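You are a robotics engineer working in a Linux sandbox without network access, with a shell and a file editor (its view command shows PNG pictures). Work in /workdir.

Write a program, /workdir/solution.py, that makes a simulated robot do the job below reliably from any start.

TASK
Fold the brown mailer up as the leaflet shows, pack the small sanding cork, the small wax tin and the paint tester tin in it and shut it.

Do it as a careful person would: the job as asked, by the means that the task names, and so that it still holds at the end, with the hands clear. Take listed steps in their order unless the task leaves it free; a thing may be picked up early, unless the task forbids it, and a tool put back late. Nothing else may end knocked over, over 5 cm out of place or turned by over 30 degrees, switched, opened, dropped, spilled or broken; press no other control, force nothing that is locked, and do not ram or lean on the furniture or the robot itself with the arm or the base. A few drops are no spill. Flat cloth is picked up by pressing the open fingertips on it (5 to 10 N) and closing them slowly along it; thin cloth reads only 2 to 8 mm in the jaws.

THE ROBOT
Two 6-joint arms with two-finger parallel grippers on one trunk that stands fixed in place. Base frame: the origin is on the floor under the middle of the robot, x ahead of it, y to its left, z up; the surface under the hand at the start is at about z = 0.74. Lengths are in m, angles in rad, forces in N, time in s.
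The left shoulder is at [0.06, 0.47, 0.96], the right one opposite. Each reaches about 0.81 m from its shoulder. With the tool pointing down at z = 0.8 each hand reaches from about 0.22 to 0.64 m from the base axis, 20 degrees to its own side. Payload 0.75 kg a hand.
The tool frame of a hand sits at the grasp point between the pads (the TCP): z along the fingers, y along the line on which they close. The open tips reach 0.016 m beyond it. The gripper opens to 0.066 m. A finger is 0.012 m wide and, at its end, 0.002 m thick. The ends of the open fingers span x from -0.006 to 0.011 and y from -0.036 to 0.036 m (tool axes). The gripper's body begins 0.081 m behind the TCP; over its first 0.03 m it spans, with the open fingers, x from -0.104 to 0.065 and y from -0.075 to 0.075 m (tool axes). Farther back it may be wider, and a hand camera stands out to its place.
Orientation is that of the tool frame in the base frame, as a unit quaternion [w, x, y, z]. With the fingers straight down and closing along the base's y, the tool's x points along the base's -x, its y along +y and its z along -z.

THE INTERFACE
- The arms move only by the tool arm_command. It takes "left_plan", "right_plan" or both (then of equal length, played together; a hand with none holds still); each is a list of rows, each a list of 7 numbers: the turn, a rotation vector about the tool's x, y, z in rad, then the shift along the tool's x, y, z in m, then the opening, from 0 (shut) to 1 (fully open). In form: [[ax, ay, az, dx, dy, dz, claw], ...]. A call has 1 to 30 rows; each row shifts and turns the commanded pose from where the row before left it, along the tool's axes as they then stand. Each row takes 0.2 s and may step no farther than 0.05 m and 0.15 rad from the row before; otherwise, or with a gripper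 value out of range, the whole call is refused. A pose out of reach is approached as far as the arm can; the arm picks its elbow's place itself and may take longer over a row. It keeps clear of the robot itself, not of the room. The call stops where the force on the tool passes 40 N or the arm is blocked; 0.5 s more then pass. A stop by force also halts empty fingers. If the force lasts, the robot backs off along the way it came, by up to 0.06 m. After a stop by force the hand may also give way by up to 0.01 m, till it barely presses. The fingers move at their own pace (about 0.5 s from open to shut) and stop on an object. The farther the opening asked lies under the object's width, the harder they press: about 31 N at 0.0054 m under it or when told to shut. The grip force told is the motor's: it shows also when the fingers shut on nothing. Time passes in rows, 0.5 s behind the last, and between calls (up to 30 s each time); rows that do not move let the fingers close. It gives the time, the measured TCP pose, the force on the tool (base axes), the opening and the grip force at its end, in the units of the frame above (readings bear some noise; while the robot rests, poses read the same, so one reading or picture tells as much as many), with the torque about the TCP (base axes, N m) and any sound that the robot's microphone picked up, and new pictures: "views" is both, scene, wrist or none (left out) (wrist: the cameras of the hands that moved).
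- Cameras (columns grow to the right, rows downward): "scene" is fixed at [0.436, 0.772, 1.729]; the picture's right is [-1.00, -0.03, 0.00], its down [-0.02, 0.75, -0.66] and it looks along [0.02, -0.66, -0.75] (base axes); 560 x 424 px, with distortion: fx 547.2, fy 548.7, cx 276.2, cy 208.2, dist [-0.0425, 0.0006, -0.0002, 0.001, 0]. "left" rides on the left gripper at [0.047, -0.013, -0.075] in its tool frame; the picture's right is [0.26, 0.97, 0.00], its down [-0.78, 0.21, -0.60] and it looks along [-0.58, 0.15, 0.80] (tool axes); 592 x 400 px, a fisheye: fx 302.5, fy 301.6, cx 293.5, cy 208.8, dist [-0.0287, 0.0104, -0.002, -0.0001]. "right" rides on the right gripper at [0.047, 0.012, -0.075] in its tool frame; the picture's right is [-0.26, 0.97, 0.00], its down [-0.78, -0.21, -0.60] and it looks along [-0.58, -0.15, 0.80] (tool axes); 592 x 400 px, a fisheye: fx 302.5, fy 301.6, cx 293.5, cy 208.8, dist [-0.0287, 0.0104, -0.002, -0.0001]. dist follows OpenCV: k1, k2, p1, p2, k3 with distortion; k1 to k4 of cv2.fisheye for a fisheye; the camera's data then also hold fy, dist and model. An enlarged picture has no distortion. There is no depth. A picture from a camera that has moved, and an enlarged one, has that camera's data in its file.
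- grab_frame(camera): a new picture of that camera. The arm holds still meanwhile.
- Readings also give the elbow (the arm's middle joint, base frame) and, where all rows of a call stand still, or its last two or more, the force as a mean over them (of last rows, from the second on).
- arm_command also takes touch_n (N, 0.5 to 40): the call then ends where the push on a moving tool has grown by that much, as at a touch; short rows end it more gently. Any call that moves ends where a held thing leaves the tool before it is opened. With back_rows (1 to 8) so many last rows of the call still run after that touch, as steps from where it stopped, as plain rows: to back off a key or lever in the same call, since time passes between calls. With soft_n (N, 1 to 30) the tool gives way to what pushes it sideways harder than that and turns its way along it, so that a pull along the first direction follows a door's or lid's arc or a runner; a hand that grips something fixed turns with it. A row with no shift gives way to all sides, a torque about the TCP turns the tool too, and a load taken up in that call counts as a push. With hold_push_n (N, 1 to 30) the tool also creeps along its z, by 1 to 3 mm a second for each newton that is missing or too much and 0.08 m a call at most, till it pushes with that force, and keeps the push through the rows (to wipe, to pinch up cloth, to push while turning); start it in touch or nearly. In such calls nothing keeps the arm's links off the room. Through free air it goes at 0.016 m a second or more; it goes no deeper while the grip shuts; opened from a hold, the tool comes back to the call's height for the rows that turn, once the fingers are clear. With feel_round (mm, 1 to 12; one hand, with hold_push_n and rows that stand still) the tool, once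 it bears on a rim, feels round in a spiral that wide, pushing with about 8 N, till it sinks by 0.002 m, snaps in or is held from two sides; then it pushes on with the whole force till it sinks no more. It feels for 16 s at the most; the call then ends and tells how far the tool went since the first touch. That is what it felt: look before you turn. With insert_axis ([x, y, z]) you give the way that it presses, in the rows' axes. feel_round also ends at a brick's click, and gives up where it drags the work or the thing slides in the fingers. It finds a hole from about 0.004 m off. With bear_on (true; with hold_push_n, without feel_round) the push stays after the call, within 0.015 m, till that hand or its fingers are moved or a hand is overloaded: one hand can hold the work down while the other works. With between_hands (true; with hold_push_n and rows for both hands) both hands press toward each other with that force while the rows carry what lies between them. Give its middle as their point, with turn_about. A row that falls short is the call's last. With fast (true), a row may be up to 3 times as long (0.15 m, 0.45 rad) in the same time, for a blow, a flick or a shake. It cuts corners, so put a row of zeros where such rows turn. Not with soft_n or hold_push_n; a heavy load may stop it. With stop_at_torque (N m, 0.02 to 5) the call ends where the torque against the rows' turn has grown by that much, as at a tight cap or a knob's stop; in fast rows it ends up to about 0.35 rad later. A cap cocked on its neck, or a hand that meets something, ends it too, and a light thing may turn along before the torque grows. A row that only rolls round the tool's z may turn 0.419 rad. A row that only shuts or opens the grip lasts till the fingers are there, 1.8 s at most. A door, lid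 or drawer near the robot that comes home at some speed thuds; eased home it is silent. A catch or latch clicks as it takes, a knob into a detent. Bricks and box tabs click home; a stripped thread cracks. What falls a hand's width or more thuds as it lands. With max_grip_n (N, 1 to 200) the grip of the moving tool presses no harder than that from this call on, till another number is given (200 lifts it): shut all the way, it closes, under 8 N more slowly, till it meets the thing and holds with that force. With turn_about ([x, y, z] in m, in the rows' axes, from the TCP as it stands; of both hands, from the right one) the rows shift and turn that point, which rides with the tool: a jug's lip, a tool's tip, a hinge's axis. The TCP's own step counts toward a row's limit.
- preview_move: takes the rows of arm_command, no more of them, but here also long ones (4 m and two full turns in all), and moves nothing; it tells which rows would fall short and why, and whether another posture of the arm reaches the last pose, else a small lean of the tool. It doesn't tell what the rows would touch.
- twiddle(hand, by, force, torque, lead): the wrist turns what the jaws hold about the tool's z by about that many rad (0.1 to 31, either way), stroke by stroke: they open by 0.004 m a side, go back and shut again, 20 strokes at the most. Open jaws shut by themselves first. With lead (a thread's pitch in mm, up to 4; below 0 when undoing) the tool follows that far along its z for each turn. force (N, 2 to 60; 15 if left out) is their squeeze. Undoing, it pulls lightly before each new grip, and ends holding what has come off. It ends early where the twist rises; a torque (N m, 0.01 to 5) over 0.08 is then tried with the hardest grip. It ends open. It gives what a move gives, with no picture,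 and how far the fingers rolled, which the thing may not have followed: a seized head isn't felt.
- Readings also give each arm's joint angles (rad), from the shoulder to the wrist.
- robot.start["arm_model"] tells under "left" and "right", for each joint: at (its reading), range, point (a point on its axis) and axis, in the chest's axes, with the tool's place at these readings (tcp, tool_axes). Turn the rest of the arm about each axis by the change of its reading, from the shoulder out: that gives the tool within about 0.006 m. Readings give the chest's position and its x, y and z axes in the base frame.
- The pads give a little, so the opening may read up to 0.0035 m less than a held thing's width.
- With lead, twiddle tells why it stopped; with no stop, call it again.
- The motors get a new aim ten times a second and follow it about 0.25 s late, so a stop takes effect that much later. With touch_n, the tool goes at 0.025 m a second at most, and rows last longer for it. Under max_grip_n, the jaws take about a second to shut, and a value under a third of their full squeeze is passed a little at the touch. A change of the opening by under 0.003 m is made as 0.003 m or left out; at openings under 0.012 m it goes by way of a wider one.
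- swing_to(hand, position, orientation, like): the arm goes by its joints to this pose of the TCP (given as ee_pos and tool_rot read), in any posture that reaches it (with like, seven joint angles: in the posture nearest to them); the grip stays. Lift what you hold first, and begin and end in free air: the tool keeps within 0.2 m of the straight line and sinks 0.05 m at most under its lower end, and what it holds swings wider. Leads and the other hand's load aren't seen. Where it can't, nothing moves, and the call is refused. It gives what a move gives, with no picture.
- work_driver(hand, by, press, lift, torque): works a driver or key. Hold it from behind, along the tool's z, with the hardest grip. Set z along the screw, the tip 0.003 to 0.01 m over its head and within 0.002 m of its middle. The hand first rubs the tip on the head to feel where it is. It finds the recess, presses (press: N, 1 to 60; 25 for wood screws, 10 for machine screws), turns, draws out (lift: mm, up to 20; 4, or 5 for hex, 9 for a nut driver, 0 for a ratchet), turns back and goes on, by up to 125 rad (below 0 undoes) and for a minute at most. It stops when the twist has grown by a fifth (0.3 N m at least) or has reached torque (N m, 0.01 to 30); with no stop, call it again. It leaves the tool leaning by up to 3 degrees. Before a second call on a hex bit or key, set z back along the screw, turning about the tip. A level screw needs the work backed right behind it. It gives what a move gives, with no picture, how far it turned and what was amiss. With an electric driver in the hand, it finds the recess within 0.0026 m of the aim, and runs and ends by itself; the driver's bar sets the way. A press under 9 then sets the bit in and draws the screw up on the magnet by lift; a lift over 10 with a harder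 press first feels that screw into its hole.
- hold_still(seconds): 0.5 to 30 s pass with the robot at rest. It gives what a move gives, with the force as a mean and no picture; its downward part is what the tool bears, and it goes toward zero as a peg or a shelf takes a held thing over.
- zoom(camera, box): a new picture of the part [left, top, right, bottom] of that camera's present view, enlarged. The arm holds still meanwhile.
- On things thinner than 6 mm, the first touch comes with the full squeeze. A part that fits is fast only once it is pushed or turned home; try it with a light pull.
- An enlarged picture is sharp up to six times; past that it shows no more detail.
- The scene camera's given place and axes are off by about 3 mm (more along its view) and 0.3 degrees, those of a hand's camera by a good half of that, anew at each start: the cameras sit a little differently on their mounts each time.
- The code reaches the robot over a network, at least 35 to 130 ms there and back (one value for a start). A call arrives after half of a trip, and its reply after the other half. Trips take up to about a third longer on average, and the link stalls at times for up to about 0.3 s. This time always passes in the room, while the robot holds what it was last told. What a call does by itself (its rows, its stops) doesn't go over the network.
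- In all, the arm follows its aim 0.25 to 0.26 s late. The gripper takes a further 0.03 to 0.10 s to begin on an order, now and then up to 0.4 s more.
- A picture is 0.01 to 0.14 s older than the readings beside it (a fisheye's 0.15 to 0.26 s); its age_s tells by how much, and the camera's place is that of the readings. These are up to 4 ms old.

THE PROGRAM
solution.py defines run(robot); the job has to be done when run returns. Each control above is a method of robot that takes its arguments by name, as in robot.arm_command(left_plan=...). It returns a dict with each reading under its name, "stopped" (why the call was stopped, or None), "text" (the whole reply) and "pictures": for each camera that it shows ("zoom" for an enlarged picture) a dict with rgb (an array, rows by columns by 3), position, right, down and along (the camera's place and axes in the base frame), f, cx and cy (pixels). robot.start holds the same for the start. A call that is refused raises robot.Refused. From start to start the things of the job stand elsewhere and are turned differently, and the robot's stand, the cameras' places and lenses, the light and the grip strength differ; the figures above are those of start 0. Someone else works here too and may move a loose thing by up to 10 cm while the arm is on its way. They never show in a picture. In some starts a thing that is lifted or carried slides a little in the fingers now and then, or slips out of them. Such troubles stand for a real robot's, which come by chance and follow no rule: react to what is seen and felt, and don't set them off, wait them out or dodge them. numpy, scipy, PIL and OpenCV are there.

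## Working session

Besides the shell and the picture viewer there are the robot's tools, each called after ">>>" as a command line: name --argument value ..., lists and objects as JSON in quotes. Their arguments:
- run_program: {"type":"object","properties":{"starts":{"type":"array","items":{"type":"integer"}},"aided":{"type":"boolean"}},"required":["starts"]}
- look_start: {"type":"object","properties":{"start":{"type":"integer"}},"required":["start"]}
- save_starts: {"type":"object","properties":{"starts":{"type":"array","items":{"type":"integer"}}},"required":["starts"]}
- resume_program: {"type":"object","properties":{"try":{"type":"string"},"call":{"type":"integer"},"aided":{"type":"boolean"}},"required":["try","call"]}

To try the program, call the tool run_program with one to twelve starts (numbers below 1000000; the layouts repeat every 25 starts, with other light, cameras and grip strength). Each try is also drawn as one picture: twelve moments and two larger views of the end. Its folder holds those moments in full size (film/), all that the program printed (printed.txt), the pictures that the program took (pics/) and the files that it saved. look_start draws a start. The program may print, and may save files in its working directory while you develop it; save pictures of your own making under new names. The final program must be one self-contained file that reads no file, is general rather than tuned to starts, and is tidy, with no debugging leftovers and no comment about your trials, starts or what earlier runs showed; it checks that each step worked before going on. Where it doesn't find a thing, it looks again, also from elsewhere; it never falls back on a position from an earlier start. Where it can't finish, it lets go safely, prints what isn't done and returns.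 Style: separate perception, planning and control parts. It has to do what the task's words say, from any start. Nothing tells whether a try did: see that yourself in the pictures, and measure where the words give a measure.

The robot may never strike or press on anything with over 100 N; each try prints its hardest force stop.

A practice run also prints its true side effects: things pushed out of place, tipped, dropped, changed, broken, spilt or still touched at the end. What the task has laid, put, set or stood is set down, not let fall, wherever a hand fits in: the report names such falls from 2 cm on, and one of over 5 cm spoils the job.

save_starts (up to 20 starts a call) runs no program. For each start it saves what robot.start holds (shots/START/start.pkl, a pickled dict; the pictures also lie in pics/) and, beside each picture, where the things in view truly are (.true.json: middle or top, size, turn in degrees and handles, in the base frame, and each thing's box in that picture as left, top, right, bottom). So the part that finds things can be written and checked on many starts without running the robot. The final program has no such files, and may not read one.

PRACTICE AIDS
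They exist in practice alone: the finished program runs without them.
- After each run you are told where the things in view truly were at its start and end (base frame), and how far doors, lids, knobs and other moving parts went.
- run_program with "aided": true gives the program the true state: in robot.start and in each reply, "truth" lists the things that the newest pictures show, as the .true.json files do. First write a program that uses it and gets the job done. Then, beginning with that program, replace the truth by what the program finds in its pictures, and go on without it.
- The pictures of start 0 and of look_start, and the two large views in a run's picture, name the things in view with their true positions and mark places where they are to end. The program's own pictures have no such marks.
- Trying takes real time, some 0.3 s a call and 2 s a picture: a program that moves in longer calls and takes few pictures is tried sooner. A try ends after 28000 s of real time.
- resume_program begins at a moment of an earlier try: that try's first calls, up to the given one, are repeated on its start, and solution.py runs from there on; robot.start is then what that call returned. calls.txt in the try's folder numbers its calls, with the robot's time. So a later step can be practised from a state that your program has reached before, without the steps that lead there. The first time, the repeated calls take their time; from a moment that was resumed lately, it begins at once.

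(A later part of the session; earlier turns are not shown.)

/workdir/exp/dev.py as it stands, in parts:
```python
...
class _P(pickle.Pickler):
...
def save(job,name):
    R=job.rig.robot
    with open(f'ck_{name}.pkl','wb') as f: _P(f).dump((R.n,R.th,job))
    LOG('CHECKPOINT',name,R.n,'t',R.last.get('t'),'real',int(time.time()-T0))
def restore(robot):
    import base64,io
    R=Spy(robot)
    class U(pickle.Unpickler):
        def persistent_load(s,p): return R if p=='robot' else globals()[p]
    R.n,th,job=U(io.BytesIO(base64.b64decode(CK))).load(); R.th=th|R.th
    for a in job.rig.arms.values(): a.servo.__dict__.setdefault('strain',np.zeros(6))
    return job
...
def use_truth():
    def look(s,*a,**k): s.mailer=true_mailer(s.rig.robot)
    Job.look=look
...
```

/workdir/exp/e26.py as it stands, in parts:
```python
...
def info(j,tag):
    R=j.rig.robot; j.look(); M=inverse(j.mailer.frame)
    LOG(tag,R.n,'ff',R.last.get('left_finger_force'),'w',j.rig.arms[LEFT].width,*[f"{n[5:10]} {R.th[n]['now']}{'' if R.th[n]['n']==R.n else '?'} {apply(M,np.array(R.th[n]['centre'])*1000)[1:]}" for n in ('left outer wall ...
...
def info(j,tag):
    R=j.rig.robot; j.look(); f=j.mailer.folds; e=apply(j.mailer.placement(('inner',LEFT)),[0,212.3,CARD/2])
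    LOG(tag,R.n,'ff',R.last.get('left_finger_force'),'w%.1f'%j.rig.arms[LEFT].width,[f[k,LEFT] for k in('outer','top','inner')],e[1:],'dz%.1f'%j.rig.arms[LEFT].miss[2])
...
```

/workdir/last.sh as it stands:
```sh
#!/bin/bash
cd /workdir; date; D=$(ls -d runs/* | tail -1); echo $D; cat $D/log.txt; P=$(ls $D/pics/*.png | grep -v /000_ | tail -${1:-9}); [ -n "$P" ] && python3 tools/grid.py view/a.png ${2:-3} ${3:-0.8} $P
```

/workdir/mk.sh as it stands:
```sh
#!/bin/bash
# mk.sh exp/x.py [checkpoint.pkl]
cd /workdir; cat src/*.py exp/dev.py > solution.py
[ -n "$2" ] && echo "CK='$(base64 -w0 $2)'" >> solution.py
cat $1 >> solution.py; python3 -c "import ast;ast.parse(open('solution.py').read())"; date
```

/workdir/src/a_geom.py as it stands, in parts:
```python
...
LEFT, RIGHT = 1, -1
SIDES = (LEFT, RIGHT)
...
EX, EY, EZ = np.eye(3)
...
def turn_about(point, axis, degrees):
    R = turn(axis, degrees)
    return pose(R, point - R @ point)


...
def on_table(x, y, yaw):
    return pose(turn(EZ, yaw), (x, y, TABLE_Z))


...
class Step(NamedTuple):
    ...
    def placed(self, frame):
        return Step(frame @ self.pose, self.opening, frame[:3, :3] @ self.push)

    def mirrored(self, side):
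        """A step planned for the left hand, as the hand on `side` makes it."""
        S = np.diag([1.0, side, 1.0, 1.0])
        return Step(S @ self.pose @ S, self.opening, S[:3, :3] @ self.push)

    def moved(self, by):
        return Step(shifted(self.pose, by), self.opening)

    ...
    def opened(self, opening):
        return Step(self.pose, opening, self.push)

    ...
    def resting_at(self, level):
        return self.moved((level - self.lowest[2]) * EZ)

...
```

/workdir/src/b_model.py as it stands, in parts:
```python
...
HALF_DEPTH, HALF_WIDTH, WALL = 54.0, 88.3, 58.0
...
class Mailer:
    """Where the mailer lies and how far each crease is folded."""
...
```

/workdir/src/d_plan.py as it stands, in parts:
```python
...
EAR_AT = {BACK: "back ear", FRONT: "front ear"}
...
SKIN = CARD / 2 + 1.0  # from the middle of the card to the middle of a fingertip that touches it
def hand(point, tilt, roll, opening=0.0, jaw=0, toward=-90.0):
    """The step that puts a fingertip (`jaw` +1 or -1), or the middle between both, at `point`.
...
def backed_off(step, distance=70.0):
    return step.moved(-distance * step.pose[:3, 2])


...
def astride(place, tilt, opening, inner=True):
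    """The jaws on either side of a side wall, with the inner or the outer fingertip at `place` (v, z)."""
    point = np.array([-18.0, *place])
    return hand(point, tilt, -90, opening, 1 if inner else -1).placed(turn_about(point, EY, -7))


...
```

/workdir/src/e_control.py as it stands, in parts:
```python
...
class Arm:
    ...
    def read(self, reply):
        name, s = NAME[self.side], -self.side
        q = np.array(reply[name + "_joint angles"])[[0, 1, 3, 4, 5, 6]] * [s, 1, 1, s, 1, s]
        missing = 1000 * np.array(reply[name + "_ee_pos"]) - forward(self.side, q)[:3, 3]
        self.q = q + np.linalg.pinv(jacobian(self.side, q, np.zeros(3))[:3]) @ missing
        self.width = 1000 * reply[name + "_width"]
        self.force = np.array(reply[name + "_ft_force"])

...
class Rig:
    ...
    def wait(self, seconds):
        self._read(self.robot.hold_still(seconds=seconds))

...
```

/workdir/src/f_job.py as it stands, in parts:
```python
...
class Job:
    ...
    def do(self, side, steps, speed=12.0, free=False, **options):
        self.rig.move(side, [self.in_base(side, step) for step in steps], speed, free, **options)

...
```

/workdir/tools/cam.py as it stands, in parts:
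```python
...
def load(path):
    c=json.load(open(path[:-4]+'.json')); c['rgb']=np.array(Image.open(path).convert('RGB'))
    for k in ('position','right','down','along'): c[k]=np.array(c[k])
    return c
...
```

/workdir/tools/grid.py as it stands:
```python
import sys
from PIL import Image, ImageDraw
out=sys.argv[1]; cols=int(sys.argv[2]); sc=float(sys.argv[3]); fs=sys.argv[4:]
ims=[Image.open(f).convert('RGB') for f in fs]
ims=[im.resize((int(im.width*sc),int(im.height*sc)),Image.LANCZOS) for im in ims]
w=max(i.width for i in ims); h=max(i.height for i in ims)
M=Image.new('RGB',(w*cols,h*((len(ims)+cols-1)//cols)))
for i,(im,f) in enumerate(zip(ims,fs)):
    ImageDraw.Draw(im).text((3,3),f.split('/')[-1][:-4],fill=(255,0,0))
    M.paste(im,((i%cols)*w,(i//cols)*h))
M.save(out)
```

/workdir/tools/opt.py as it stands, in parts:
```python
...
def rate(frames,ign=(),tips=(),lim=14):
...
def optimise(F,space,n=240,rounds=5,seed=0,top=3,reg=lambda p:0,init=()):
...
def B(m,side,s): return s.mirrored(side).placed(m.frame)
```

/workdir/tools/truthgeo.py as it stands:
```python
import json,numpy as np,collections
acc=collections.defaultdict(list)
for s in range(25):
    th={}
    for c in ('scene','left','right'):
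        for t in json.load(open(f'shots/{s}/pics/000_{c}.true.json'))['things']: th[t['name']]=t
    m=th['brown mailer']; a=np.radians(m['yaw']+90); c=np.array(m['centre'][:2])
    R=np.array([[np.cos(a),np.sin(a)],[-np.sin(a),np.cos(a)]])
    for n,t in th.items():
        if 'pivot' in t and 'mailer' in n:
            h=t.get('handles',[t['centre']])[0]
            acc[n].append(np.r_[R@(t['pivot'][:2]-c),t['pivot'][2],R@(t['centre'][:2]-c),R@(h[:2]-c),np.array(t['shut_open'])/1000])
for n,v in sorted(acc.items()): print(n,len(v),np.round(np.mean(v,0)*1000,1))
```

```bash
cd /workdir && python3 - <<'E'
from PIL import Image
a=Image.open('runs/041_start19/pics/290_zoom.png').crop((170,370,450,490)).resize((1400,600),Image.LANCZOS).point(lambda v:min(255,int(255*(v/150)**.7)))
b=Image.open('runs/042_start19/pics/290_zoom.png').crop((20,300,560,400)).resize((1400,260),Image.LANCZOS).point(lambda v:min(255,int(255*(v/200)**.6)))
o=Image.new('RGB',(1400,860)); o.paste(a,(0,0)); o.paste(b,(0,600)); o.save('view/a.png')
E
python3 tools/truthgeo.py | head -40; ls view pics | head -60
```

```text
brown mailer back wall 24 [ 5.400e+01  1.000e-01  7.413e+02  8.300e+01 -0.000e+00  8.300e+01
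 -0.000e+00  9.000e+01  0.000e+00]
brown mailer front wall 24 [-5.400e+01 -1.000e-01  7.413e+02 -8.290e+01 -1.000e-01 -8.290e+01
 -1.000e-01  9.000e+01  0.000e+00]
brown mailer left back ear 17 [ 83.7  84.9 741.3  81.4 108.7  77.5 126.9  90.    0. ]
brown mailer left front ear 19 [-83.8  84.9 741.4 -81.7 108.6 -77.8 126.9  90.    0. ]
brown mailer left inner wall 13 [-2.000e-01  1.532e+02  7.411e+02 -5.000e-01  1.817e+02 -4.000e-01
  2.023e+02  9.000e+01  0.000e+00]
brown mailer left lid wing 6 [162.5  77.1 741.  164.7  98.6 175.6 118.2  90.    0. ]
brown mailer left outer wall 23 [-2.000e-01  8.840e+01  7.413e+02 -1.000e-01  1.175e+02 -1.000e-01
  1.175e+02  9.000e+01  0.000e+00]
brown mailer left wall top 16 [-1.000e-01  1.464e+02  7.412e+02 -1.000e-01  1.500e+02 -1.000e-01
  1.500e+02  9.000e+01  0.000e+00]
brown mailer lid 15 [1.120e+02 1.000e-01 7.413e+02 1.643e+02 3.000e-01 1.643e+02 3.000e-01
 9.000e+01 0.000e+00]
brown mailer right back ear 24 [  83.6  -84.9  741.3   81.5 -108.6   77.7 -126.9   90.     0. ]
brown mailer right front ear 21 [ -83.8  -84.9  741.4  -81.6 -108.7  -77.7 -127.    90.     0. ]
brown mailer right inner wall 16 [ 0.000e+00 -1.532e+02  7.413e+02  0.000e+00 -1.818e+02  1.000e-01
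 -2.024e+02  9.000e+01  0.000e+00]
brown mailer right lid wing 8 [ 162.9  -76.9  741.5  165.1  -98.1  176.3 -118.    90.     0. ]
brown mailer right outer wall 25 [-1.000e-01 -8.830e+01  7.413e+02  0.000e+00 -1.176e+02  0.000e+00
 -1.176e+02  9.000e+01  0.000e+00]
brown mailer right wall top 21 [-1.000e-01 -1.464e+02  7.413e+02 -1.000e-01 -1.498e+02 -1.000e-01
 -1.498e+02  9.000e+01  0.000e+00]
brown mailer tuck flap 2 [ 2.160e+02 -7.000e-01  7.410e+02  2.418e+02 -5.000e-01  2.595e+02
 -9.000e-01  9.000e+01  0.000e+00]
pics:

view:
a.png
b.png
m0.png
m1.png
m2.png
rect_raw.png
```

View /workdir/view/a.png

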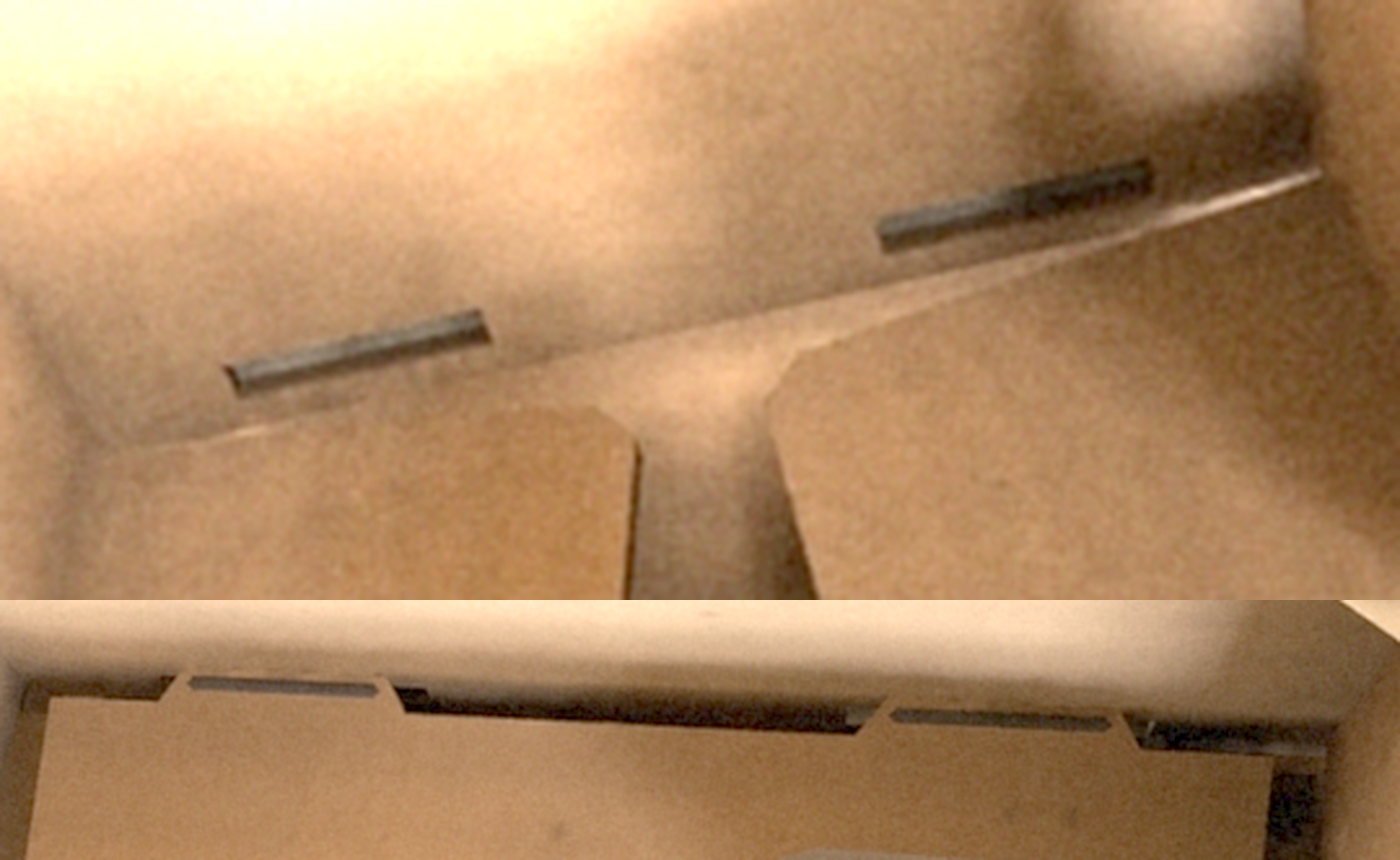

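```bash
cd /workdir && python3 - <<'E'
import json,glob,numpy as np
for s in (5,11,16,3):
    th={}
    for f in glob.glob(f'shots/{s}/pics/*.true.json'):
        d=json.load(open(f)); L=d if isinstance(d,list) else [v for v in d.values() if isinstance(v,list)][0]
        for t in L: th[t['name']]=t
    m=th['brown mailer']; a=np.radians(m['yaw']+90); R=np.array([[np.cos(a),np.sin(a)],[-np.sin(a),np.cos(a)]])
    for n,t in th.items():
        if 'mailer' not in n: print(s,n,(R@(np.array(t['centre'][:2])-m['centre'][:2])*1000).round(),t.get('foot_top_z'))
print(th['brown mailer inside'])
E
grep -l "zoom" runs/00*/calls.txt runs/01*/calls.txt | head; ls runs/001*/pics | head -20
```

```text
5 small sanding cork [104. 130.] [0.74, 0.765]
5 small wax tin [115. 334.] [0.74, 0.76]
5 paint tester tin [-17. 281.] [0.74, 0.766]
11 small sanding cork [ 73. 274.] [0.74, 0.759]
11 small wax tin [  9. 167.] [0.743, 0.763]
11 paint tester tin [168. 250.] [0.74, 0.766]
16 small sanding cork [-85. 312.] [0.74, 0.759]
16 small wax tin [ 63. 193.] [0.739, 0.764]
16 paint tester tin [-156.  150.] [0.74, 0.766]
16 gilt ornament [-118.  518.] [0.74, 0.752]
3 small sanding cork [-67. 273.] [0.74, 0.759]
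3 small wax tin [-186.  122.] [0.74, 0.76]
3 paint tester tin [106. 189.] [0.74, 0.766]
{'name': 'brown mailer inside', 'top': [0.401, -0.103, 0.743], 'size': [0.132, 0.081], 'yaw': -116.0}
runs/003_start19/calls.txt
runs/005_start24/calls.txt
runs/006_start12/calls.txt
runs/006_start19/calls.txt
runs/007_start19/calls.txt
runs/009_start19/calls.txt
runs/012_start19/calls.txt
runs/013_start19/calls.txt
runs/014_start19/calls.txt
runs/015_start19/calls.txtls: cannot access 'runs/001*/pics': No such file or directory
```

```bash
cd /workdir && python3 - <<'E'
from PIL import Image
a=Image.open('runs/041_start19/pics/290_zoom.png').crop((170,490,470,570)).resize((1400,373),Image.LANCZOS).point(lambda v:min(255,int(255*(v/230)**.7)))
b=Image.open('view/rect_raw.png'); print(b.size); b.thumbnail((1400,600))
o=Image.new('RGB',(1400,373+b.size[1])); o.paste(a,(0,0)); o.paste(b,(0,373)); o.save('view/a.png')
E
ls runs/003*/pics runs/005*/pics runs/006*/pics | grep png | tr '\n' ' '
```

```text
(1230, 1350)
000_left.png 000_right.png 000_scene.png 001_zoom.png 002_zoom.png 003_zoom.png 004_zoom.png 005_zoom.png 006_zoom.png 007_zoom.png 008_zoom.png 000_left.png 000_right.png 000_scene.png 003_zoom.png 004_zoom.png 005_zoom.png 006_zoom.png 007_zoom.png 008_zoom.png 009_zoom.png 010_zoom.png 011_right.png 013_right.png 014_right.png 015_right.png 016_right.png 017_right.png 018_right.png 020_right.png 021_right.png 022_right.png 024_right.png 025_right.png 000_left.png 000_right.png 000_scene.png 002_right.png 004_right.png 005_right.png 007_right.png 008_right.png 010_right.png 011_right.png 013_right.png 014_right.png 016_right.png 017_right.png 019_right.png 020_right.png 021_right.png 023_right.png 024_right.png 026_right.png 027_right.png 029_right.png 030_right.png 032_right.png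 033_right.png 035_right.png 037_right.png 039_zoom.png 042_zoom.png 044_zoom.png 047_zoom.png 049_left.png 051_left.png 052_left.png 053_left.png 055_left.png 056_left.png 057_left.png 059_left.png 060_left.png 061_left.png 063_left.png 064_left.png 066_left.png 067_left.png 068_left.png 070_left.png 071_left.png 073_left.png 074_left.png 075_left.png 077_left.png 078_left.png 079_left.png 080_left.png 000_left.png 000_right.png 000_scene.png 002_right.png 004_right.png 005_right.png 007_right.png 008_right.png 010_right.png 011_right.png 013_right.png 014_right.png 016_right.png 017_right.png 019_right.png 020_right.png 021_right.png 023_right.png 024_right.png 026_right.png 027_right.png 029_right.png 030_right.png 032_right.png 033_right.png 035_right.png 037_right.png 039_zoom.png 042_zoom.png 044_zoom.png 047_zoom.png 049_left.png 051_left.png 052_left.png 053_left.png 055_left.png 056_left.png 057_left.png 059_left.png 060_left.png 061_left.png 063_left.png 064_left.png 066_left.png 067_left.png 068_left.png 070_left.png 071_left.png 073_left.png 074_left.png 075_left.png 077_left.png 078_left.png 079_left.png 080_left.png 
```

View /workdir/view/a.png

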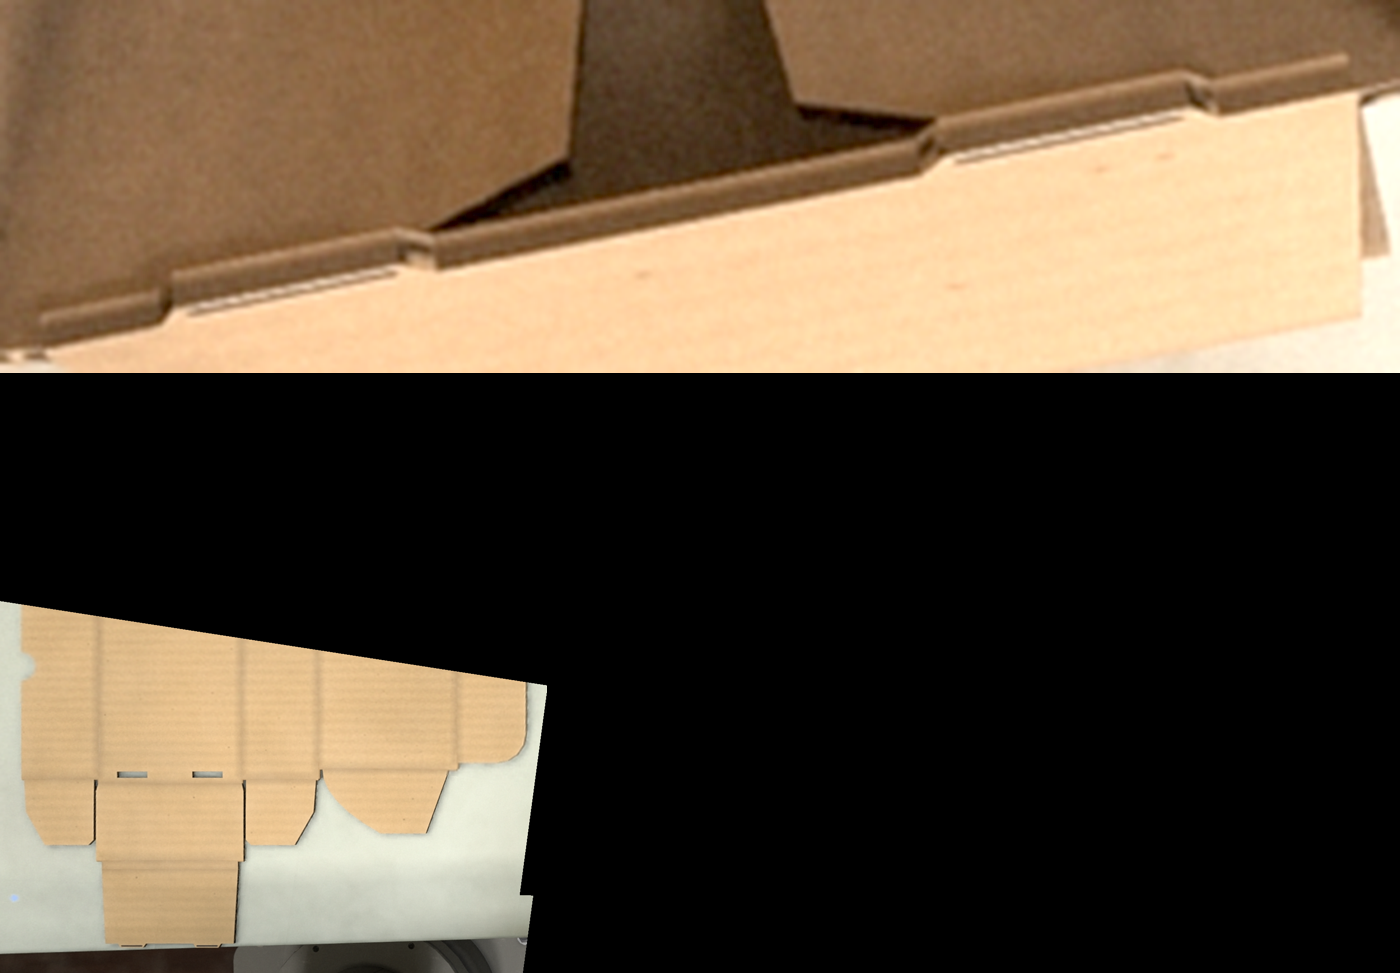

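```bash
cd /workdir && cat > tools/s8.py <<'E'
exec(open('/workdir/tools/opt.py').read())
m=Mailer(on_table(425,-30,0),{'front':84,'back':91,('outer',1):90,('top',1):70,('inner',1):110}|{(e,s):90 for e in EAR_AT.values() for s in SIDES}|{('outer',-1):90,('top',-1):90,('inner',-1):90})
def F(up,lean,u,tilt,toward,roll):
    p=np.array([up,85.,11]); P=hand(p,0,-90,9.5).placed(turn_about(p,EY,-lean))
    Q=hand([u,83,64],tilt,roll,toward=toward).resting_at(64).mirrored(RIGHT).moved([0,166,0])
    return rate([(m,{LEFT:B(m,LEFT,P),RIGHT:q.placed(m.frame)}) for q in (Q,backed_off(Q,40).moved(10*EZ))],ign=('topL','innerL','outerL','front_earL','back_earL'))
optimise(F,dict(up=(-30,25),lean=(0,45),u=(-48,40),tilt=(10,80),toward=(-150,-10),roll=(-180,180)),n=300,top=6)
E
time python3 tools/s8.py
```

```text
570 up=18 lean=5 u=-45 tilt=72 toward=-75 roll=-81 [(-6.7, 'Lcam/wingL@0'), (0.8, 'Ld405/Rfing-@0'), (1.1, 'Rrail/front@0'), (3.7, 'Lcam/lid@0')]
595 up=22 lean=5 u=-48 tilt=67 toward=-69 roll=-98 [(-7.1, 'Lcam/wingL@0'), (-0.6, 'Ld405/Rfing-@0'), (2.7, 'Rrail/front@0'), (3.2, 'Lcam/lid@0')]
595 up=17 lean=6 u=-48 tilt=67 toward=-66 roll=-101 [(-6.2, 'Lcam/wingL@0'), (-2.5, 'Ld405/Rfing-@0'), (2.3, 'Rd405/plat@1'), (4.1, 'Lcam/lid@0')]
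597 up=20 lean=3 u=-48 tilt=71 toward=-75 roll=-86 [(-7.6, 'Lcam/wingL@0'), (0.3, 'Rrail/front@0'), (3.0, 'Lcam/lid@0'), (3.3, 'Ld405/Rfing-@0')]
603 up=18 lean=3 u=-43 tilt=72 toward=-69 roll=-78 [(-7.8, 'Lcam/wingL@0'), (-0.2, 'Ld405/Rfing-@0'), (3.3, 'Lcam/lid@0'), (5.0, 'Rfing+/front@0')]
606 up=16 lean=8 u=-45 tilt=70 toward=-64 roll=-86 [(-6.1, 'Ld405/Rfing-@0'), (-5.6, 'Lcam/wingL@0'), (4.4, 'Ld405/Rtip-@1'), (4.7, 'Lcam/lid@0')]
real	0m13.520s
user	0m25.739s
sys	0m0.096s
```

```bash
cd /workdir && sed -n '1,/^def run/p' exp/e26.py | head -n -1 > exp/e30.py; cat >> exp/e30.py <<'E'
def run(robot):
    use_truth(); j=restore(robot); j.look(); side=LEFT; R=j.rig.robot; arm=j.rig.arms[side]
    A=lambda w,z=10: astride((HALF_WIDTH+SKIN,z),0,10,False).opened(w)
    for z in (6,2,-2): j.do(side,[A(9.5,z)],2); info(j,z)
    for w in (9.5,9.0,9.8,8.5):
        if j.mailer.folds['top',side]>80: break
        j.do(side,[A(14,-2)]); j.do(side,[A(14,14)]); j.do(side,[A(w,14)]); j.rig.wait(.5); info(j,('w',w))
        for z in (6,-2): j.do(side,[A(w,z)],2); info(j,z)
    save(j,'end')
E
./mk.sh exp/e30.py runs/045_start19/ck_end.pkl
```

```text
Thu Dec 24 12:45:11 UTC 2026
```

>>> resume_program --try "045_start19" --call 236 --aided true

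```text
start 19: the program ran to its end; ended at 484 s after 9 calls; force stops 0; side effects: wm box right back ear is still touched; wm box left side is still touched; wm box left inner is still touched; picture: runs/049_start19/film.png
truly, at the start (base frame, m): brown mailer middle [0.297, -0.059, 0.741], turned -90.0 degrees; small sanding cork middle [0.324, 0.331, 0.749], turned 111.0 degrees; brown mailer inside top [0.301, -0.059, 0.743], turned -90.0 degrees; small wax tin middle [0.401, 0.208, 0.75], turned 74.0 degrees; paint tester tin middle [0.493, 0.274, 0.753], turned -133.0 degrees; brown mailer back wall middle [0.38, -0.059, 0.741], turned to -0.0 degrees (shut 90.0, open 0.0); brown mailer left back ear middle [0.378, 0.05, 0.741], turned to 0.0 degrees (shut 90.0, open 0.0); brown mailer left outer wall middle [0.296, 0.058, 0.741], turned to -0.0 degrees (shut 90.0, open 0.0); brown mailer left wall top middle [0.296, 0.091, 0.741], turned to 0.0 degrees (shut 90.0, open 0.0); brown mailer lid middle [0.461, -0.059, 0.741], turned to -0.0 degrees (shut 90.0, open 0.0); brown mailer left lid wing middle [0.461, 0.04, 0.741], turned to 0.0 degrees (shut 90.0, open 0.0); brown mailer front wall middle [0.214, -0.059, 0.741], turned to -0.0 degrees (shut 90.0, open 0.0); brown mailer left inner wall middle [0.296, 0.123, 0.741], turned to 0.0 degrees (shut 90.0, open 0.0); brown mailer left front ear middle [0.215, 0.049, 0.741], turned to -0.0 degrees (shut 90.0, open 0.0); brown mailer right back ear middle [0.378, -0.167, 0.741], turned to 0.0 degrees (shut 90.0, open 0.0); brown mailer right outer wall middle [0.297, -0.177, 0.741], turned to -0.0 degrees (shut 90.0, open 0.0)
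truly, at the end (base frame, m): brown mailer middle [0.437, -0.046, 0.741], turned -91.0 degrees; small sanding cork middle [0.324, 0.331, 0.749], turned 111.0 degrees; brown mailer inside top [0.441, -0.046, 0.743], turned -91.0 degrees; small wax tin middle [0.408, 0.349, 0.75], turned 74.0 degrees; paint tester tin middle [0.493, 0.274, 0.753], turned -133.0 degrees; brown mailer left outer wall middle [0.439, 0.042, 0.771], turned to 89.7 degrees (shut 90.0, open 0.0); brown mailer left inner wall middle [0.439, 0.036, 0.772], turned to 99.9 degrees (shut 90.0, open 0.0); brown mailer left front ear middle [0.405, 0.04, 0.771], turned to 89.5 degrees (shut 90.0, open 0.0); brown mailer right back ear middle [0.466, -0.139, 0.769], turned to 71.2 degrees (shut 90.0, open 0.0); brown mailer left wall top middle [0.439, 0.039, 0.8], turned to 80.4 degrees (shut 90.0, open 0.0); brown mailer left back ear middle [0.468, 0.039, 0.769], turned to 89.5 degrees (shut 90.0, open 0.0); brown mailer right outer wall middle [0.435, -0.163, 0.742], turned to 0.8 degrees (shut 90.0, open 0.0); brown mailer right front ear middle [0.401, -0.138, 0.771], turned to 70.6 degrees (shut 90.0, open 0.0); brown mailer right lid wing middle [0.487, -0.145, 0.853], turned to 0.0 degrees (shut 90.0, open 0.0); brown mailer right wall top middle [0.434, -0.196, 0.742], turned to 0.8 degrees (shut 90.0, open 0.0); brown mailer front wall middle [0.38, -0.045, 0.77], turned to 84.2 degrees (shut 90.0, open 0.0)
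truly, parts that move: brown mailer back wall turns from 90 (shut) to 0 (open) degrees: -0 at the start, -0 to -0 on the way, -0 at the end; brown mailer left back ear turns from 90 (shut) to 0 (open) degrees: 0 at the start, 0 to 89.5 on the way, 89.5 at the end; brown mailer left outer wall turns from 90 (shut) to 0 (open) degrees: -0 at the start, -0 to 89.9 on the way, 89.7 at the end; brown mailer left wall top turns from 90 (shut) to 0 (open) degrees: 0 at the start, 0 to 80.4 on the way, 80.4 at the end; brown mailer lid turns from 90 (shut) to 0 (open) degrees: -0 at the start, -0 to -0 on the way, -0 at the end; brown mailer left lid wing turns from 90 (shut) to 0 (open) degrees: 0 at the start, 0 to 0 on the way, 0 at the end; brown mailer front wall turns from 90 (shut) to 0 (open) degrees: -0 at the start, -0 to 84.2 on the way, 84.2 at the end; brown mailer left inner wall turns from 90 (shut) to 0 (open) degrees: 0 at the start, 0 to 108.9 on the way, 99.9 at the end
```

```bash
cd /workdir && ./last.sh 1 1 1 2>&1 | grep -v " miss "
```

```text
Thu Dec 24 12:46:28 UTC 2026
runs/049_start19
6 237 ff 2.4 w9.9 [89.9, 71.5, 107.6] [80.9  2.5] dz10.6
2 238 ff 2.4 w10.1 [89.8, 75.1, 104.3] [81.1  2.1] dz11.9
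-2 239 ff 2.4 w10.2 [89.7, 76.4, 102.9] [81.  2.] dz13.4
('w', 9.5) 243 ff 2.0 w9.7 [89.7, 77.6, 102.6] [81.9  1.8] dz11.0
6 244 ff 2.3 w9.7 [89.7, 78.6, 101.7] [81.9  1.7] dz11.6
  call 245 {'heard': 'click, click'}
  SOUND 245 heard: click, click
-2 245 ff 2.6 w9.7 [89.7, 80.4, 99.9] [81.9  1.5] dz14.7
CHECKPOINT end 245 t 484.4 real 19
ls: cannot access 'runs/049_start19/pics/*.png': No such file or directory
```

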